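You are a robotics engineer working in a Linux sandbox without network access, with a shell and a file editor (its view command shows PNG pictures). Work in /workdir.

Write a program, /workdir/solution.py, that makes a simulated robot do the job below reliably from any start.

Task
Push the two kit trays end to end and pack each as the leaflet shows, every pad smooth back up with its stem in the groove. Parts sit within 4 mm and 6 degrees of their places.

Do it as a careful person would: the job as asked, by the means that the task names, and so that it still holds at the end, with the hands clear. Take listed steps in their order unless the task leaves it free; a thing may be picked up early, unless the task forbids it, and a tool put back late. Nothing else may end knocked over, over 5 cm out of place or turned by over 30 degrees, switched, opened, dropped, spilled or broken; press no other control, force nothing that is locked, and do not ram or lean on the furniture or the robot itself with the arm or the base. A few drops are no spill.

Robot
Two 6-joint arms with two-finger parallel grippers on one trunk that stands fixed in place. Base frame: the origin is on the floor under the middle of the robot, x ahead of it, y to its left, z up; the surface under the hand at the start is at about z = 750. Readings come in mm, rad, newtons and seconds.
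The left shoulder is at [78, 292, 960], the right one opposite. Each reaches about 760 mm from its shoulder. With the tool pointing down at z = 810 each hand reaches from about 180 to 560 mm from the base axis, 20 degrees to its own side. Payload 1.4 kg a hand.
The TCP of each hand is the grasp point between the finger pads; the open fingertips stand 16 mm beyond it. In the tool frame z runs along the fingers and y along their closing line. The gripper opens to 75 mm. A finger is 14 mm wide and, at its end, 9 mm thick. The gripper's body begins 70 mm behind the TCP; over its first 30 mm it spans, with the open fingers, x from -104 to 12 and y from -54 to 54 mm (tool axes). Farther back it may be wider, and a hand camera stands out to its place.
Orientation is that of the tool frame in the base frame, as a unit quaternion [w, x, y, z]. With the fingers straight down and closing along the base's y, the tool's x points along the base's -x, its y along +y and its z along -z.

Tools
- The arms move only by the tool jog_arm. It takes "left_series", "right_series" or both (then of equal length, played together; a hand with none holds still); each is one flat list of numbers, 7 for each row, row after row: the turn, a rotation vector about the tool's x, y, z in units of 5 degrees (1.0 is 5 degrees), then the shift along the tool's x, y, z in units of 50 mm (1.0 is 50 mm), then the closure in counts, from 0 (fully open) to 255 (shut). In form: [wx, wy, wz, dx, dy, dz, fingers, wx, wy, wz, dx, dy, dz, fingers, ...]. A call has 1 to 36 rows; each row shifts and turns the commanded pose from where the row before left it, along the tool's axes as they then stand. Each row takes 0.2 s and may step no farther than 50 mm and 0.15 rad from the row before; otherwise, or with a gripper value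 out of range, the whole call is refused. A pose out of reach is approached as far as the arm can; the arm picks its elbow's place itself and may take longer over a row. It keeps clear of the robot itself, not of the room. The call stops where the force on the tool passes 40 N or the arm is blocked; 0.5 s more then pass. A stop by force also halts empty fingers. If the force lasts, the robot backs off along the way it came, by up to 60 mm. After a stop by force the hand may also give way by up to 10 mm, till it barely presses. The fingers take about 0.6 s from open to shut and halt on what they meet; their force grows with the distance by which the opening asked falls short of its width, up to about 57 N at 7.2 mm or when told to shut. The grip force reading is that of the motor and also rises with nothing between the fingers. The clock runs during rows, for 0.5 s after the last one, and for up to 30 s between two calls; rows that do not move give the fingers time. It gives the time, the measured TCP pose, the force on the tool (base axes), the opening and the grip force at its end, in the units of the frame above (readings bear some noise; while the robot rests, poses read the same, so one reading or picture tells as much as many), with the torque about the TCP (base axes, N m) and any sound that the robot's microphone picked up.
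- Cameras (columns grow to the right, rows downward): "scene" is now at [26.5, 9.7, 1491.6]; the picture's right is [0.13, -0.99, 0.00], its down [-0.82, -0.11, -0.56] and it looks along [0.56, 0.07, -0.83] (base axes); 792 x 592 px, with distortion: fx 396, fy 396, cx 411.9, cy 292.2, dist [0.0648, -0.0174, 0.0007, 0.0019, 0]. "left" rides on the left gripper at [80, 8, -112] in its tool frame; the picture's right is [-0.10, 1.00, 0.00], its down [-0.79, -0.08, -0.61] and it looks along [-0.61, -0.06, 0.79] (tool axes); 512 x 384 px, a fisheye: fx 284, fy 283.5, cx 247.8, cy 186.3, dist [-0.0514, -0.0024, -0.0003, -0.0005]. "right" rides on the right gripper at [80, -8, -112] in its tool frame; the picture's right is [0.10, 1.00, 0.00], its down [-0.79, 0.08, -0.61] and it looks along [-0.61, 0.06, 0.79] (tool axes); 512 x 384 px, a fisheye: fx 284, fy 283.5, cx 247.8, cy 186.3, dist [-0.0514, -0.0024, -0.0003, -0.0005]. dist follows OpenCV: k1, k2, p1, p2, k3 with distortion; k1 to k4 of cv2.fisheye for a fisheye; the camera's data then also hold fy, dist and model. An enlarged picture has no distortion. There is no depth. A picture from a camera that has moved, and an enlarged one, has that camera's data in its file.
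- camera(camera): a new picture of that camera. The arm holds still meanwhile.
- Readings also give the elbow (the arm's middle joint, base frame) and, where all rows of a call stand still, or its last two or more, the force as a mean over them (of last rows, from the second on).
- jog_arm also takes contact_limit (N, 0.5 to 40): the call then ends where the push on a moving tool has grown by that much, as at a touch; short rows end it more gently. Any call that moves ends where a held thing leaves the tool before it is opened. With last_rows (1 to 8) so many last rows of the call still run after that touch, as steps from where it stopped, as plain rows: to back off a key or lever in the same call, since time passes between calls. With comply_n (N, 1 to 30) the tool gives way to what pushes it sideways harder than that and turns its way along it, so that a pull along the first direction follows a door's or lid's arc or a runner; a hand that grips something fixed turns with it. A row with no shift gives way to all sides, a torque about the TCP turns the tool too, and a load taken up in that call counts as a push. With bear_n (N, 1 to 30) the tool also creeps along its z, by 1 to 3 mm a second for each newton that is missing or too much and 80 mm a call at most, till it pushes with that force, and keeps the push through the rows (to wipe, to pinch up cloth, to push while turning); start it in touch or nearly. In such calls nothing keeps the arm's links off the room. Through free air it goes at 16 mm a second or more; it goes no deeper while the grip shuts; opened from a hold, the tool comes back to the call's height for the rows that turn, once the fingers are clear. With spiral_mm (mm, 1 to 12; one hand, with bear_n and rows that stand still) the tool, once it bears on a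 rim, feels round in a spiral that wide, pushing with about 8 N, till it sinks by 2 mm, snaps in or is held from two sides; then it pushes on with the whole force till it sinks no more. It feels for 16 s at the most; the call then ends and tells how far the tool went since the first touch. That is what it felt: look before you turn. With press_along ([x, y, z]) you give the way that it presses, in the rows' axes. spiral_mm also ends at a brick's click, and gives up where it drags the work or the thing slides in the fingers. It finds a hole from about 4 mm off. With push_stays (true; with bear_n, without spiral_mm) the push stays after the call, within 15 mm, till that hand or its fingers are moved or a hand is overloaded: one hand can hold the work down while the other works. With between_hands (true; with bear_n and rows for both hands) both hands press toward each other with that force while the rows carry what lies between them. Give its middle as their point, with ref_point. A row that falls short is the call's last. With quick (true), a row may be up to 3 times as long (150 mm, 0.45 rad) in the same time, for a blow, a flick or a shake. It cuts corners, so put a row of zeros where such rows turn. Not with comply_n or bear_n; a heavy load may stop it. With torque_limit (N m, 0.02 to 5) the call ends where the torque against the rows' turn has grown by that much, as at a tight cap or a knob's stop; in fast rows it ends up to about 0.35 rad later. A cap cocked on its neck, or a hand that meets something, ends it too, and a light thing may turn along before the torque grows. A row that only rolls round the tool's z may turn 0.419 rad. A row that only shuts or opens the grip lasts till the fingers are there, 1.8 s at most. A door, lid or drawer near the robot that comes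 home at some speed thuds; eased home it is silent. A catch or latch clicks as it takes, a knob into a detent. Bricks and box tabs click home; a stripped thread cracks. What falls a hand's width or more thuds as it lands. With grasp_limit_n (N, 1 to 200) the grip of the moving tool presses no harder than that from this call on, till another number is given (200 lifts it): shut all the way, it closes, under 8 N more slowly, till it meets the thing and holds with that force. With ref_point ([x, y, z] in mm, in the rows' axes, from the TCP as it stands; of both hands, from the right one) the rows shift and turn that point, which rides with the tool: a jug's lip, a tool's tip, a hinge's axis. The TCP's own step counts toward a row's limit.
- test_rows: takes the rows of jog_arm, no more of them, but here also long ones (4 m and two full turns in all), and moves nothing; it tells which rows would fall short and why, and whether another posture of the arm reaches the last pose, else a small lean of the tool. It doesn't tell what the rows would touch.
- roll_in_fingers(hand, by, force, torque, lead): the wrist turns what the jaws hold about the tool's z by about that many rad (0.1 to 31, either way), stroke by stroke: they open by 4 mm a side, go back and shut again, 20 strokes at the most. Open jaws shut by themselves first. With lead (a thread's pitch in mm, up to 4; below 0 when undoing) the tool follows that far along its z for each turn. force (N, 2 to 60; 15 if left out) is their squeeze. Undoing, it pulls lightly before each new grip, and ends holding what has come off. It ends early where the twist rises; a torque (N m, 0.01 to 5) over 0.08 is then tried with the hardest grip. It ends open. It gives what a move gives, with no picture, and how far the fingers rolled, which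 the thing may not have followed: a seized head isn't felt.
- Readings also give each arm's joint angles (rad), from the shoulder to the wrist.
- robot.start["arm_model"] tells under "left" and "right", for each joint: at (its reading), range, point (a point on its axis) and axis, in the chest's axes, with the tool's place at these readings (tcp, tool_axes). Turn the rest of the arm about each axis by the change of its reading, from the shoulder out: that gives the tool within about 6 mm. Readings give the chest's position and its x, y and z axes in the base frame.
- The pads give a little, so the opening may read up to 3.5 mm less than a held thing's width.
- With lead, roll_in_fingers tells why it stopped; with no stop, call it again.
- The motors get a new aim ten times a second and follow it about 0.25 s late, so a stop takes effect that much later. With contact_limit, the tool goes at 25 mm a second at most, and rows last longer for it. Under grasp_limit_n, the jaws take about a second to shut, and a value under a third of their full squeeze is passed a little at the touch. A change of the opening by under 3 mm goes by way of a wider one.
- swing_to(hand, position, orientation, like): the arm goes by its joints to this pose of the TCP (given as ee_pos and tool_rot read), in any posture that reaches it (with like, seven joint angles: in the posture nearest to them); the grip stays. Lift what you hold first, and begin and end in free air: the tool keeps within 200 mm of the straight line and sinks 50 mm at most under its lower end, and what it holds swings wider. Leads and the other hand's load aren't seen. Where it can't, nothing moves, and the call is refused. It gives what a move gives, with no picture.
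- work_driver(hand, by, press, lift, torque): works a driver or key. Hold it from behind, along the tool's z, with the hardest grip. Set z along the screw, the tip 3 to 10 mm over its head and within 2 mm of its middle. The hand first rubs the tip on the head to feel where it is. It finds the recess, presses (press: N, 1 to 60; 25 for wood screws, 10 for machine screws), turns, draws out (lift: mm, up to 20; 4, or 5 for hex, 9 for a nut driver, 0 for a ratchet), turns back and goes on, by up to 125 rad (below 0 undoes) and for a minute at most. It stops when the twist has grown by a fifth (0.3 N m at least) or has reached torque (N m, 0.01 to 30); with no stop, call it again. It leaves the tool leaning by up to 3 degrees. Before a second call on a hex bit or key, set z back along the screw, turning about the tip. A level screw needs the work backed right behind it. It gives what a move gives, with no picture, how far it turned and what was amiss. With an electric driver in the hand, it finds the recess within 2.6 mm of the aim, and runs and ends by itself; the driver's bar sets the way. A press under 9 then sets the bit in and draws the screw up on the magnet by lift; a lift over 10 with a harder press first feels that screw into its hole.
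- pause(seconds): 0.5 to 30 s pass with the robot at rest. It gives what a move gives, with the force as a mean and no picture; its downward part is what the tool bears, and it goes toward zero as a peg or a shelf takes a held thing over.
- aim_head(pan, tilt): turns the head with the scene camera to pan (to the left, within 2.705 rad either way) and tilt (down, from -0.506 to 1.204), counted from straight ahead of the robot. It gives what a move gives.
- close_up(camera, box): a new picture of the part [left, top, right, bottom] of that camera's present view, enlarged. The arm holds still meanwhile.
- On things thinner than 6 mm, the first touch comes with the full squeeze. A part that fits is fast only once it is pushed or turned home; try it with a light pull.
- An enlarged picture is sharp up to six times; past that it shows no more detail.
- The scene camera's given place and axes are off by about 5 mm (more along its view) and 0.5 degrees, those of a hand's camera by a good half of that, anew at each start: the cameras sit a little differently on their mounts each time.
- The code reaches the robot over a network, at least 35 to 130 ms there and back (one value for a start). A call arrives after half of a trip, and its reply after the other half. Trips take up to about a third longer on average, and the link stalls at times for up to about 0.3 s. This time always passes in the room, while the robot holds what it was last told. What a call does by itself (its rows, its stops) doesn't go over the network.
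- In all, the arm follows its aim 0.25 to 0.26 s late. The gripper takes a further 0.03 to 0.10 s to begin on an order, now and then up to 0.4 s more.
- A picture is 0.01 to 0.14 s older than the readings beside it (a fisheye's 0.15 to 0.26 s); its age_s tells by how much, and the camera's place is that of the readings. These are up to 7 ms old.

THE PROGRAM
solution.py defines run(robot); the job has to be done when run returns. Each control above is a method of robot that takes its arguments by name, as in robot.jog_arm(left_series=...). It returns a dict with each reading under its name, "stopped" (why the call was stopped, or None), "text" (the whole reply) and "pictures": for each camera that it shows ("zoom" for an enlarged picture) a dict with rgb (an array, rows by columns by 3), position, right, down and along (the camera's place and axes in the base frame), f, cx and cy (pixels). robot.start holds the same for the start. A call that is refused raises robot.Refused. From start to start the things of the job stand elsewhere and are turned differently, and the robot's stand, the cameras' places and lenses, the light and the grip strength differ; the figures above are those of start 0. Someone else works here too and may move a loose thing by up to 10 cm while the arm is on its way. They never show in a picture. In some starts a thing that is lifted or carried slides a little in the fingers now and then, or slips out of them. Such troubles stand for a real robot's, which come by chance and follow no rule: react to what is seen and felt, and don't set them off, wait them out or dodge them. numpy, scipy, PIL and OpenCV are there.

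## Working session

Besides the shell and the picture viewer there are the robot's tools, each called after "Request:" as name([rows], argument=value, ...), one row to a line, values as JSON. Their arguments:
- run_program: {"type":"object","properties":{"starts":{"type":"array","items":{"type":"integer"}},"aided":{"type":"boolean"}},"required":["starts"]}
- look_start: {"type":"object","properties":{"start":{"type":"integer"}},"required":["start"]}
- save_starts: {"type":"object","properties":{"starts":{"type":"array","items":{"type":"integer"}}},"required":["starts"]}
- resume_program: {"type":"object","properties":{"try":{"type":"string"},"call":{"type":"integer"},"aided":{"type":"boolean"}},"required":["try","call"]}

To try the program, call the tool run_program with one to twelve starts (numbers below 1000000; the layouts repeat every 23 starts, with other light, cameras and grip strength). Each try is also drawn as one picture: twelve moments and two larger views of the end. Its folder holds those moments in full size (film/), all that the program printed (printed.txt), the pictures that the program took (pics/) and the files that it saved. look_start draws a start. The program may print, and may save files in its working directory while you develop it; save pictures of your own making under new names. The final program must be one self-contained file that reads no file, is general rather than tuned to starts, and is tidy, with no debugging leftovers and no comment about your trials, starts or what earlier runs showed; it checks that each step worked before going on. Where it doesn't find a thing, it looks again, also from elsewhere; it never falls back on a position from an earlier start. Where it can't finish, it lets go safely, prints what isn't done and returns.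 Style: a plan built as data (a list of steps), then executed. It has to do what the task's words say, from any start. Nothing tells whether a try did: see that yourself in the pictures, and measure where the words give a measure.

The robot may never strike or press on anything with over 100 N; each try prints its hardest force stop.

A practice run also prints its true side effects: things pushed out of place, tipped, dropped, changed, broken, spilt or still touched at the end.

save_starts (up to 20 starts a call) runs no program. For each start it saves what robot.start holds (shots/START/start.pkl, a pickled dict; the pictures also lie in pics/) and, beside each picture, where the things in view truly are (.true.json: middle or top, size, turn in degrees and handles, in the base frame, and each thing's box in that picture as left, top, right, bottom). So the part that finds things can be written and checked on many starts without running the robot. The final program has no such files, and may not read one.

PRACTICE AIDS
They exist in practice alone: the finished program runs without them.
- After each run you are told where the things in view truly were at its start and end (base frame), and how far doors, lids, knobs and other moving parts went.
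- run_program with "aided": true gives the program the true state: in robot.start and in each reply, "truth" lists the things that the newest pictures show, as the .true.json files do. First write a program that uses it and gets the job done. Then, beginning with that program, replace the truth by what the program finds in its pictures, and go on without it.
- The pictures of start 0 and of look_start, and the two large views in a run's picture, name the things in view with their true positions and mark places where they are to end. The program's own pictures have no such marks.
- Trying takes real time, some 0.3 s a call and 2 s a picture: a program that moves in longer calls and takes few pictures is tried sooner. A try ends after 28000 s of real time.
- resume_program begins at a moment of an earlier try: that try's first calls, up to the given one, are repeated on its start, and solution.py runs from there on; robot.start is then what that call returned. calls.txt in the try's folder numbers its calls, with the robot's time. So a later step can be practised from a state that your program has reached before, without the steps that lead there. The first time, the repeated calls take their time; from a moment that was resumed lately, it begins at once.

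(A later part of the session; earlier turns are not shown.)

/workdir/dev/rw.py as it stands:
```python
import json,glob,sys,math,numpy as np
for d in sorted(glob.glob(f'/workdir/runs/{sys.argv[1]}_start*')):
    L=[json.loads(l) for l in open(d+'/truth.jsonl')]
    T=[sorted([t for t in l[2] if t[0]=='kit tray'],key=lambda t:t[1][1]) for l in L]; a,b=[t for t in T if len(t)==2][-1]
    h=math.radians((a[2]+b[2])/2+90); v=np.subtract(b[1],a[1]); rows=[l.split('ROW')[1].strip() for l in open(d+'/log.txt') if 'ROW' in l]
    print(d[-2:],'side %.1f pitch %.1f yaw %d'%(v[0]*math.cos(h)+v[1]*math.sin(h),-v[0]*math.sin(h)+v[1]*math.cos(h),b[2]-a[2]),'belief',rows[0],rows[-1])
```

```bash
cd /workdir; python dev/sum.py 081 full | cut -c1-330; python dev/rw.py 081; grep -n "admit pouch\|VISION\|: .*not \|pouch 1:\|pouch 2:" runs/081_start80/log.txt | cut -c1-150 | head -24
```

```text
63 n10 pos 0,0,0 y-2 e95|lin 0,-2,0 y2 e17|pad 0,1,0 y0 e8|pou 0,0,0 y1 e44|cab 1,0,1 y0 e34|pos 2,2,0 y0 e95|lin -1,0,0 y0 e17|pad 0,-2,0 y1 e8|pou 0,-1,2 y1 e43|cab 0,0,1 y-1 e34 long 9:140
64 n10 pos -2,1,0 y-1 e95|lin -1,-2,0 y0 e16|pad -1,2,0 y0 e8|pou -1,1,2 y5 e41|cab 1,-1,0 y0 e33|pos 2,2,0 y0 e95|lin -2,-2,0 y0 e17|pad 1,0,0 y0 e8|pou 0,1,0 y1 e43|cab 2,1,0 y0 e33 long 2:128
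     2 did not get to its place x2
65 n10 pos -2,-1,0 y-1 e95|lin -2,-2,0 y0 e17|pad 0,2,0 y0 e8|pou 0,-3,2 y0 e41|cab 2,0,0 y-1 e33|pos 0,3,0 y-1 e95|lin -1,-1,0 y-1 e17|pad 0,0,0 y0 e8|pou 0,0,2 y0 e45|cab 1,3,0 y1 e33 long 2:90 5:133
     14 cable 2 is not where it was
66 n10 pos -1,0,0 y-1 e95|lin -1,0,0 y0 e17|pad 0,0,0 y0 e8|pou 1,1,2 y0 e43|cab 2,2,0 y0 e33|pos -2,3,0 y0 e95|lin 0,0,0 y0 e17|pad 0,0,0 y1 e8|pou 0,1,2 y0 e46|cab 0,-2,5 y12 e52 long
67 n10 pos -2,1,0 y0 e95|lin -1,-2,0 y0 e16|pad 1,3,0 y0 e8|pou 0,-1,2 y0 e44|cab 1,1,0 y1 e33|pos -1,0,0 y-1 e95|lin -1,-3,0 y0 e17|pad 1,2,0 y0 e8|pou 0,-3,2 y0 e44|cab 1,0,0 y0 e33 long 2:90
68 n10 pos 0,-1,0 y0 e95|lin 0,2,0 y0 e16|pad 1,0,0 y1 e8|pou 1,-1,2 y1 e44|cab 1,-1,0 y1 e33|pos -1,2,0 y-1 e95|lin 0,0,0 y0 e17|pad 0,-1,0 y-1 e8|pou -1,0,2 y-1 e44|cab 2,1,0 y0 e33 long 2:93 9:97
     2 tray 1 is not where it was
69 n10 pos 1,-1,0 y0 e95|lin -1,0,0 y1 e16|pad 0,-1,0 y1 e8|pou 1,-1,2 y-1 e43|cab -1,1,1 y1 e34|pos 1,2,0 y1 e95|lin -1,0,0 y0 e17|pad 1,-1,1 y1 e8|pou 1,0,2 y1 e42|cab 0,1,0 y0 e33 long 2:105 9:112
70 n10 pos -2,0,0 y-1 e95|lin -2,-2,0 y0 e17|pad -1,1,0 y0 e8|pou 0,-1,2 y0 e46|cab 1,0,0 y0 e33|pos -2,2,0 y0 e95|lin -2,0,0 y0 e17|pad 0,2,0 y-1 e8|pou -1,1,2 y-1 e44|cab -1,0,0 y2 e34 long 18:113
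71 n10 pos -1,0,0 y-1 e95|lin -1,-3,0 y0 e17|pad 1,2,0 y0 e8|pou 0,-2,2 y1 e41|cab 2,-2,0 y1 e33|pos -1,0,0 y0 e95|lin 1,-1,0 y0 e17|pad 0,1,0 y1 e8|pou 0,-3,2 y1 e44|cab 1,1,0 y0 e33 long
72 n10 pos 0,-1,0 y0 e95|lin -1,1,0 y0 e17|pad 0,-2,0 y1 e8|pou 0,-4,2 y3 e44|cab 2,1,0 y0 e33|pos 0,3,0 y-1 e95|lin -1,0,0 y0 e17|pad 0,0,0 y1 e8|pou 0,1,2 y-1 e43|cab 1,1,0 y0 e33 long 5:98 17:125
     1 tray 2 is not where it was
73 n10 pos 2,0,0 y0 e95|lin 0,0,0 y0 e17|pad 0,0,0 y-1 e8|pou 0,-1,2 y0 e44|cab -2,-4,5 y4 e44|pos -2,2,0 y0 e95|lin 1,0,0 y0 e17|pad 1,0,0 y0 e8|pou 0,0,2 y0 e43|cab 1,-1,1 y2 e35 long 2:99
     13 was stopped (stopped in row 9 (right hand): the 
80 n6 pos 0,2,0 y-1 e95|lin -1,0,0 y0 e16|pad 2,0,0 y0 e8|pos -1,4,0 y-1 e95|lin -1,0,0 y0 e16|pad 0,-1,0 y-1 e8 long
     5 can't reach there; 9 pouch 1 is not where it was x5
63 side 0.0 pitch 235.0 yaw 0 belief [-0.2 -0.9  0.6] [-0.9 -1.2 -0. ]
64 side -1.0 pitch 236.0 yaw 0 belief [-2.5 -1.3 -0.4] [ 1.2 -1.1  0. ]
65 side 1.1 pitch 236.0 yaw 1 belief [-0.1 -0.6 -0. ] [-1.6  0.  -0.4]
66 side -3.2 pitch 237.0 yaw -1 belief [-1.1  0.2 -0.3] [ 3.7 -1.1  0.8]
67 side 2.2 pitch 235.0 yaw -1 belief [ 0.2 -0.3  0.4] [-0.3  0.4  0.6]
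68 side -1.0 pitch 236.0 yaw 0 belief [-0.9  0.8  0.3] [-0.4 -0.7 -0.6]
69 side -3.1 pitch 236.0 yaw 0 belief [ 0.3 -1.2 -0.3] [ 1.  -1.1 -0.1]
70 side 0.0 pitch 237.0 yaw 0 belief [-0.5  0.3 -0. ] [-0.2 -0.4 -0.1]
71 side 1.8 pitch 235.2 yaw 0 belief [ 1.   0.4 -0.1] [-0.3  1.   0.4]
72 side 1.1 pitch 236.0 yaw 0 belief [1.3 0.1 0.4] [-0.8 -0.  -0. ]
73 side -1.0 pitch 237.0 yaw 0 belief [ 0.6 -0.1  0.1] [ 0.9 -0.9 -0.1]
80 side 2.6 pitch 235.8 yaw 0 belief [-0.  -1.  -0.1] [-2.4 -0.5 -0.2]
12:  v17 admit pouch 1 True [604.3, -541.4, 756.0, 0.4, -0.4, -99.1]
13:  v18 admit pouch 2 True [553.9, -532.9, 756.0, 0.4, -0.3, -99.3]
248:  v101 s pouch 1: None 0.89 L18 d=[0.0, 0.1, 0.0, 0.1, 0.0, -0.0]
249:  v101 s pouch 2: True 0.97 L59 d=[-0.0, 0.2, 0.0, 0.4, 0.0, -0.1]
250:  v103 admit pouch 1 True [603.6, -332.6, 756.0, -0.0, 0.0, -90.1]
251:VISION wrong pouch 1 209 -9
449:  v154 r pouch 1: False 0.33/0.33 L95 d=[-0.1, 0.8, 0.1, 0.0, -0.1, -0.3]
450:  v155 r pouch 1: False 0.33/0.33 L95 d=[-0.2, 0.9, 0.1, 0.1, -0.1, -0.3]
451:pack a pouch into the left tray: pouch 1 is not where it was
456:  v158 s pouch 1: True 0.60/0.60 L86 d=[0.0, -0.0, -0.0, -0.0, 0.0, -0.0]
457:  v158 s pouch 2: True 0.98 L85 d=[0.0, 0.2, 0.0, 0.3, -0.0, -0.0]
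461:  v160 r pouch 1: False 0.32/0.32 L94 d=[-0.2, 0.6, 0.1, 0.0, -0.0, -0.2]
462:  v161 r pouch 1: False 0.32/0.33 L94 d=[-0.5, 0.7, 0.0, -0.1, -0.1, -0.3]
463:pack a pouch into the left tray: pouch 1 is not where it was
468:  v164 s pouch 1: True 0.62/0.62 L86 d=[-0.0, -0.0, -0.0, -0.0, 0.0, -0.0]
469:  v164 s pouch 2: True 0.96 L85 d=[0.0, 0.1, -0.0, 0.3, -0.0, -0.0]
473:  v166 r pouch 1: False 0.31/0.32 L92 d=[-0.6, 0.9, 0.1, -0.1, -0.1, -0.2]
474:  v167 r pouch 1: False 0.31/0.30 L91 d=[-0.1, 0.9, 0.1, 0.1, -0.1, -0.2]
475:pack a pouch into the left tray: pouch 1 is not where it was
480:  v170 s pouch 1: True 0.60/0.59 L86 d=[-0.0, -0.1, -0.0, -0.1, 0.0, -0.0]
481:  v170 s pouch 2: True 0.95 L85 d=[-0.0, 0.1, -0.0, 0.3, 0.0, 0.0]
485:  v172 r pouch 1: False 0.32/0.32 L92 d=[-0.1, 1.1, 0.1, 0.1, -0.1, -0.2]
486:  v173 r pouch 1: False 0.32/0.32 L92 d=[-0.0, 1.0, 0.1, 0.1, -0.1, -0.2]
487:pack a pouch into the left tray: pouch 1 is not where it was
```

```bash
cd /workdir; awk '/^== 14 /{p=1} /^== 11 /{if(p)exit} p' runs/081_start66/log.txt | grep -v "^  v.* tray" | cut -c1-140 | tail -32; echo ------; awk '/^== 13 /{p=1} /^== 14 /{if(p)exit} p' runs/081_start73/log.txt | grep -v "^  v.* tray" | cut -c1-200 | tail -50
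```

```text
  v187 s cable 2: None 0.00 L0 d=[0.0, 0.0, 0.0, 0.0, 0.0, 0.0]
    belief cable true [ 14.4  89.3 125. ] belief err [-0.3 -0.2  2.9] yaw 0.0 tilt 10 z [109. 142.]
  settle r x2 [-0.2, 0.1, 2.0, -0.1, -0.0, 0.1]
  settle r x3 [0.5, 0.9, 1.9, 0.4, -0.2, 0.0]
  press r x3 [-0.1, 1.3, 2.3, 0.2, -0.1, 0.1] F [4.1 3.3 3.8]
  v188 r cable 2: True 0.58/0.62 L158 d=[0.1, -0.1, -0.5, -0.1, -0.7, -0.1]
  v189 s cable 2: None 0.00 L0 d=[0.0, 0.0, 0.0, 0.0, 0.0, 0.0]
    belief cable true [ 16.4  91.3 110. ] belief err [-2.  -0.5  0.3] yaw 0.0 tilt 1 z [101. 119.]
  press r x3 [0.9, 0.3, 0.1, 0.3, -0.2, 0.0] F [-3.6 -2.7 -0.2]
  v190 r cable 2: True 0.58/0.58 L156 d=[0.2, -0.0, -0.1, 0.0, -0.5, -0.0]
  v191 s cable 2: None 0.00 L0 d=[0.0, 0.0, 0.0, 0.0, 0.0, 0.0]
    belief cable true [ 15.4  91.3 110. ] belief err [-0.1 -1.2  0.1] yaw 0.0 tilt 1 z [101. 119.]
  release at [-4.2, 1.3, 31.9, 0.3, -1.4, 0.0] F [-3.6 -2.7 -0.2]
    before cable true [ 15.4  91.3 110. ] belief err [-0.1 -1.2  0.1] yaw 0.0 tilt 1 z [101. 119.]
  MOVED call 569 kit cable bundle [408. -15. 860.] -> [408. -26. 832.] yaw 8.0 tilt 90 z [809.0, 854.0]
    after cable true [15.6 80.3 82. ] belief err [-1.8  8.5 -4. ] yaw 9.0 tilt 90 z [ 59. 104.]
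  open 21: gap 20.8 force 0.1 hand moved [-1.0, -1.5, -1.6, -0.5, 0.3, -0.1]
  v193 r cable 2: False 0.49/0.48 L234 d=[3.8, -4.1, 0.7, -0.3, 0.5, -3.8]
  v194 s cable 2: None 0.00 L0 d=[0.0, 0.0, 0.0, 0.0, 0.0, 0.0]
 MISFIT cable inf [-0.0, -0.0, -0.0, -0.0, -0.0, 0.0] true -0,-8,5 e45 y9
  settle r x3 [0.3, -1.1, -1.1, -0.2, -0.0, -0.1]
 COAX cable r X-8 drag 0,10 h 8.6 true 1,-7,5 e45 y10
  v196 r cable 2: True 0.52/0.48 L216 d=[5.2, -5.2, 0.9, -0.4, 0.6, -5.3]
  v197 s cable 2: None 0.00 L0 d=[0.0, 0.0, 0.0, 0.0, 0.0, 0.0]
 MISFIT cable 1.71 [5.2, -5.1, 0.9, -0.4, 0.6, -5.3] true 1,-7,5 e45 y10
  settle r x1 [0.5, -0.8, 0.7, -0.1, -0.0, -0.2]
 COAX cable r X-2 drag 0,8 h 6.9 true 1,-3,5 e52 y11
  v199 r cable 2: True 0.48/0.57 L242 d=[5.6, -0.7, 1.1, -0.3, 0.2, 1.3]
  v200 s cable 2: None 0.00 L0 d=[0.0, 0.0, 0.0, 0.0, 0.0, 0.0]
 MISFIT cable 0.69 [5.5, -0.6, 1.0, -0.3, 0.2, 1.3] true 1,-3,5 e52 y11
 PACKED cable 2 off [5.5, -0.6, 1.0, -0.3, 0.2, 1.3] tray [389.0, -105.5, 750.2, 0.2, 0.2, -1.2]
    packed cable true [16.5 85.3 82. ] belief err [ 2.9  2.9 -4. ] yaw 11.0 tilt 75 z [ 56. 108.]
------
  v204 r cable 2: True 0.82 L314 d=[-0.0, -1.2, 0.2, -0.5, -0.2, -0.1]
  v205 r cable 2: True 0.74 L308 d=[0.4, -0.2, 0.3, 0.2, 0.1, -0.0]
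  settle r x2 [-1.4, -0.4, -1.7, -0.1, 0.5, -0.3]
  settle r x3 [0.4, 0.4, -1.2, -0.1, -0.0, 0.2]
  open 0: gap 17.4 force 22.6 hand moved [-0.4, 0.2, 0.1, -0.0, 0.0, 0.0]
  lifted gap 17.4 F [-0.7  0.  -1.1] lead [  4.  -34.3  -6.3   2.1  -1.6  -1.8] bias [  1.3 -15.2  -5.4   1.2   0.5  -7.9] band [ 3.8 14.1  4.8  2.3  8.7  5.4]
  v206 r cable 2: True 0.58/0.58 L100 d=[0.4, 0.4, 0.3, 0.2, -1.2, 0.2]
  v207 s cable 2: None 0.00 L0 d=[0.0, 0.0, 0.0, 0.0, 0.0, 0.0]
    belief cable true [ 12. -28. 147.] belief err [0.2 0.5 0.6] yaw 0.0 tilt 1 z [138. 156.]
  settle r x3 [0.5, 0.3, 1.9, 0.1, -0.4, 0.0]
  v208 r cable 2: True 0.73 L96 d=[0.0, -0.0, 0.2, -0.1, -0.2, -0.1]
  v209 s cable 2: None 0.00 L0 d=[0.0, 0.0, 0.0, 0.0, 0.0, 0.0]
    belief cable true [ 14. -27. 127.] belief err [0.1 0.8 0.8] yaw 0.0 tilt 1 z [118. 136.]
  settle r x1 [0.2, -0.6, -1.8, -0.0, 0.1, 0.1]
  settle r x2 [-1.0, -0.8, -0.7, 0.1, 0.1, -0.0]
  press r x1 [-0.4, 0.2, 1.7, -0.0, -0.2, 0.1] F [-2.2 -1.   0. ]
  release at [-0.4, 0.2, 3.2, -0.0, -0.2, 0.1] F [-2.2 -1.   0. ]
    before cable true [ 13. -27. 113.] belief err [0.1 0.2 0.2] yaw 0.0 tilt 1 z [103. 122.]
    after cable true [ 13. -27. 112.] belief err [ 0.5 -0.  -2. ] yaw 0.0 tilt 0 z [103. 120.]
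  open 22: gap 21.8 force 0.1 hand moved [1.1, 1.0, -0.5, 0.0, -0.2, 0.0]
 pick cable 2 left room 20 at [453.4, -115.0, 853.1, 0.1, -0.1, 0.3] grip [-6.4, 1.7, 19.5, -3.9, -35.0, 1.2]
  v210 l cable 2: True 0.80 L142 d=[3.4, 0.6, 1.7, 0.4, -0.8, 0.2]
  v211 l cable 2: True 0.54/0.79 L152 d=[-0.1, 2.0, 1.5, 0.2, 0.1, 0.2]
  settle l x3 [-0.0, -2.1, 1.4, -0.4, -0.2, -0.1]
  settle l x2 [-0.4, -0.7, -1.5, 0.1, 0.1, -0.1]
  open 0: gap 18.1 force 21.9 hand moved [-0.9, 1.5, -1.8, 0.4, 0.1, 0.2]
  lifted gap 18.1 F [-4.1  7.3 -2.4] lead [  5.5 -21.2  35.  -10.9  -4.    1.8] bias [  1.7 -32.5  35.  -15.2  -1.6  -0.3] band [ 3.8 15.   9.4  8.   6.4  5.4]
  v212 l cable 2: True 0.55/0.57 L180 d=[-1.0, 0.1, -1.1, 0.1, 1.5, -0.3]
  v213 s cable 2: True 0.83 L94 d=[-1.3, 0.2, 0.1, 0.1, 0.2, 0.0]
    belief cable true [ 10.  87. 150.] belief err [ 2.  -0.3 -0.9] yaw 0.0 tilt 11 z [132. 167.]
  settle l x2 [-1.2, 0.9, -0.5, 0.3, -0.0, -0.1]
  v214 l cable 2: True 0.61/0.63 L178 d=[-0.4, -0.1, 0.3, -0.1, 0.5, 0.0]
  v215 s cable 2: True 0.86 L84 d=[-0.9, 0.1, 0.2, 0.1, 0.3, 0.0]
    belief cable true [ 12.  91. 124.] belief err [ 1.5 -0.1  0.6] yaw 0.0 tilt 10 z [108. 141.]
  settle l x2 [0.4, -0.3, -0.5, 0.1, -0.3, 0.0]
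  settle l x1 [0.3, 0.2, -0.1, -0.0, -0.1, 0.1]
  press l x1 [0.5, -0.2, 0.6, 0.1, -0.1, -0.1] F [-1.3  0.2  2.7]
  v216 l cable 2: True 0.68 L170 d=[-0.6, -0.0, 0.0, -0.1, 0.9, 0.0]
  v217 s cable 2: True 0.77 L62 d=[-0.2, 0.0, 0.1, 0.0, 0.0, -0.0]
    belief cable true [ 14.  89. 109.] belief err [ 1.3 -0.4  0.5] yaw 0.0 tilt 9 z [ 94. 125.]
  release at [-4.4, -0.2, 31.2, -0.0, 0.9, -0.0] F [-1.3  0.2  2.7]
    before cable true [ 14.  89. 109.] belief err [ 1.3 -0.4  0.5] yaw 0.0 tilt 9 z [ 94. 125.]
  MOVED call 668 kit cable bundle [449. 235. 859.] -> [452. 234. 828.] yaw 2.0 tilt 11 z [810.0, 845.0]
    after cable true [17. 88. 78.] belief err [-3.2  0.8 -0. ] yaw 2.0 tilt 11 z [60. 95.]
  open 22: gap 26.0 force 0.1 hand moved [1.2, 0.0, 0.8, 0.1, -0.4, -0.1]
  v219 l cable 2: True 0.71 L230 d=[3.2, -0.7, 0.6, 0.7, 0.3, 2.4]
  v220 s cable 2: True 0.81 L172 d=[0.5, -0.0, -0.1, 0.3, -0.1, -0.0]
 MISFIT cable 0.65 [3.7, -0.7, 0.4, 0.9, 0.2, 2.4] true 1,-1,1 e34 y2
 PACKED cable 2 off [3.7, -0.7, 0.4, 0.9, 0.2, 2.4] tray [436.5, 148.8, 750.1, -0.1, 0.1, 0.5]
    packed cable true [17. 87. 78.] belief err [ 0.4  1.  -0.3] yaw 2.0 tilt 11 z [61. 95.]
```

```bash
cd /workdir; awk '/^== 14 /{p=1} /^== 11 /{if(p)exit} p' runs/081_start73/log.txt | grep -v "^  v.* tray\| s cable" | cut -c1-140 | tail -32; echo ------; grep -n -B7 -A3 "STOPPED" runs/081_start73/log.txt | cut -c1-260; echo; awk '/^== 14 /{p=1} /^== 11 /{if(p)exit} p' runs/081_start66/log.txt | grep -v "^  v.* tray\| s cable" | cut -c1-140 | head -14
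```

```text
    belief cable true [ 16.  89. 121.] belief err [-0.8 -0.1  2.7] yaw 0.0 tilt 10 z [104. 137.]
  settle r x0 [0.4, 0.2, -1.3, -0.4, -0.0, -0.0]
  settle r x5 [1.1, 0.4, 2.5, 0.2, -0.2, -0.1]
  press r x2 [0.7, -0.1, 1.9, 0.1, -0.2, 0.0] F [0.4 1.  4.7]
  v228 r cable 1: False 0.48/0.45 L162 d=[-0.4, -0.1, -0.3, -0.0, 0.0, 0.1]
    belief cable true [ 16.  91. 110.] belief err [-0.5  0.2  0.9] yaw -1.0 tilt 3 z [100. 119.]
  press r x3 [0.3, 0.9, -0.1, 0.5, -0.2, -0.1] F [-0.2 -0.4  5.4]
  v230 r cable 1: False 0.49/0.33 L166 d=[-0.3, -0.0, -0.3, 0.1, 0.1, 0.0]
    belief cable true [ 16.  91. 109.] belief err [-0.4 -0.   1.8] yaw -1.0 tilt 3 z [100. 118.]
  press r x3 [0.2, 1.7, 0.9, 0.4, -0.1, 0.0] F [-3.8 -2.5  3.6]
  release at [-4.1, 2.0, 33.5, 0.9, -0.5, 0.0] F [-3.8 -2.5  3.6]
    before cable true [ 16.  91. 110.] belief err [-0.2 -0.4  1.7] yaw -1.0 tilt 3 z [100. 119.]
  MOVED call 711 kit cable bundle [452.   2. 860.] -> [452.  -7. 831.] yaw 8.0 tilt 90 z [809.0, 854.0]
    after cable true [16. 82. 81.] belief err [-2.2  6.8 -3. ] yaw 8.0 tilt 90 z [ 59. 104.]
  open 21: gap 21.8 force 0.0 hand moved [0.1, -2.4, -2.3, -0.6, 0.1, -0.1]
  v233 r cable 1: True 0.44/0.51 L212 d=[-3.1, -7.1, -0.6, 0.7, 0.5, 0.3]
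 MISFIT cable 2.36 [-3.0, -7.1, -0.6, 0.7, 0.5, 0.3] true 0,-6,5 e44 y8
  settle r x1 [-0.1, 0.3, 1.4, -0.0, -0.3, 0.3]
 COAX cable r X-11 drag 0,11 h 11.1 true 1,-5,5 e45 y5
  v236 r cable 1: False 0.37/0.39 L234 d=[3.3, -1.2, 1.7, 0.2, 0.4, 9.0]
 MISFIT cable inf [-0.0, -0.0, -0.0, -0.0, -0.0, 0.0] true 1,-5,5 e45 y5
  settle r x2 [-1.0, -1.2, 0.6, -0.3, 0.2, -0.2]
 COAX cable r X-8 drag 0,11 h 9.9 true -1,-4,5 e45 y3
  v239 r cable 1: False 0.40/0.45 L226 d=[2.5, -0.8, 1.3, 0.6, 0.0, 6.5]
 MISFIT cable inf [-0.0, 0.1, -0.0, -0.0, -0.0, 0.0] true -1,-4,5 e45 y3
  settle r x1 [-0.1, 1.2, 0.6, -0.3, -0.2, -0.1]
 COAX cable r X-8 drag 0,12 h 9.8 true -1,-4,5 e44 y4
  v242 r cable 1: False 0.47/0.50 L226 d=[2.2, 0.7, 1.4, 0.7, 0.2, 7.3]
 MISFIT cable inf [-0.0, 0.1, -0.0, -0.0, -0.0, 0.0] true -1,-4,5 e44 y4
cable 1 is not seen to lie exactly in its place
 PACKED cable 1 off [-0.0, 0.1, -0.0, -0.0, -0.0, 0.0] tray [439.3, -86.9, 750.1, 0.1, -0.1, 0.3]
    packed cable true [15. 84. 82.] belief err [-1.2  4.9 -4. ] yaw 4.0 tilt 90 z [ 60. 104.]
------
562- pick cable 1 right room 20 at [477.1, -383.7, 756.0, 0.3, -0.2, -92.7] grip [-1.9, 0.5, 19.8, 0.0, -20.0, 0.0]
563-  v197 r cable 1: True 0.85 L310 d=[0.1, -1.3, 0.5, -0.4, 0.1, 0.3]
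564-  v198 r cable 1: True 0.75 L308 d=[0.4, -0.5, 0.6, 0.0, -0.0, 0.0]
565-  settle r x1 [-0.9, -0.8, -0.5, -0.1, 0.2, -0.1]
566-  settle r x3 [1.2, -0.9, 0.8, 0.0, -0.1, -0.1]
567-  open 0: gap 16.9 force 22.0 hand moved [0.2, -0.2, -0.0, -0.0, -0.0, -0.0]
568-  lifted gap 16.9 F [-0.6  0.  -1.9] lead [  0.8 -15.7 -22.4  21.4   5.1   4.3] bias [  0.5  -2.  -11.1  11.2   5.    0.5] band [ 3.8 12.9  8.2  5.9  7.8  5.3]
569:  STOPPED stopped in row 9 (right hand): the held thing left the tool; the commanded pose is now the measured one
570-  REPLY 605 stopped in row 9 (right hand) the held thing left the tool; the commanded pose is now the measured one
571-pack a cable into the left tray: the right arm was stopped (stopped in row 9 (right hand): the held thing left the tool; the commanded pose is now the measured one)
572-  MOVED call 607 kit cable bundle [ 469. -385.  764.] -> [ 464. -417.  764.] yaw -105.0 tilt 0 z [756.0, 773.0]

== 14 pack a cable into the right tray call 535 t 680 real 1242 ROW [ 4.6 -3.3  0.7]
 pick cable 2 right room 50 at [480.8, -430.2, 756.0, 0.1, -0.2, -92.2] grip [-1.9, 0.5, 19.8, 0.0, -20.0, 0.0]
  v182 r cable 2: True 0.83 L308 d=[-0.4, -1.7, 0.2, -0.5, 0.1, 0.2]
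  v183 r cable 2: True 0.77 L306 d=[0.4, -0.8, 0.1, 0.1, 0.1, -0.0]
  settle r x1 [-0.2, 0.6, 0.2, 0.0, 0.1, -0.2]
  settle r x1 [-1.1, -0.8, -0.6, -0.0, 0.1, 0.1]
  open 0: gap 17.4 force 22.2 hand moved [-0.2, -0.0, -0.9, -0.0, -0.0, -0.2]
  lifted gap 17.4 F [-1.1  0.9 -2.6] lead [ -2.9 -16.9   0.4  -3.3  -8.1  -7.7] bias [ 0.5 -1.8  6.5 -8.7 -2.6 -0.4] band [ 4.  14.3  6.9  5
  v184 r cable 2: True 0.72 L186 d=[1.3, -0.3, 1.4, -0.2, -0.5, 0.2]
    belief cable true [ 16.5  87.3 149. ] belief err [-0.2 -0.4  2.1] yaw 0.0 tilt 10 z [133. 165.]
  settle r x1 [-0.8, 0.7, 2.3, -0.2, -0.1, 0.2]
  v186 r cable 2: True 0.68 L168 d=[-0.1, -0.1, 0.3, -0.1, 0.4, -0.1]
    belief cable true [ 14.4  89.3 125. ] belief err [-0.3 -0.2  2.9] yaw 0.0 tilt 10 z [109. 142.]
  settle r x2 [-0.2, 0.1, 2.0, -0.1, -0.0, 0.1]
```

```bash
cd /workdir; python - <<'EOF'
import cv2,numpy as np
ims=[]
for r,ns in (('081_start66',(186,188,193)),('081_start73',(226,228,233))):
    for n in ns:
        im=cv2.imread(f'runs/{r}/v{n:03d}.jpg'); h,w=im.shape[:2]
        if n not in(193,233): im=im[20:260,100:400]
        ims.append(cv2.resize(im,(600,480),interpolation=cv2.INTER_CUBIC))
cv2.imwrite('v/a.png',np.vstack([np.hstack(ims[:3]),np.hstack(ims[3:])]))
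EOF
```

```text
(no output)
```

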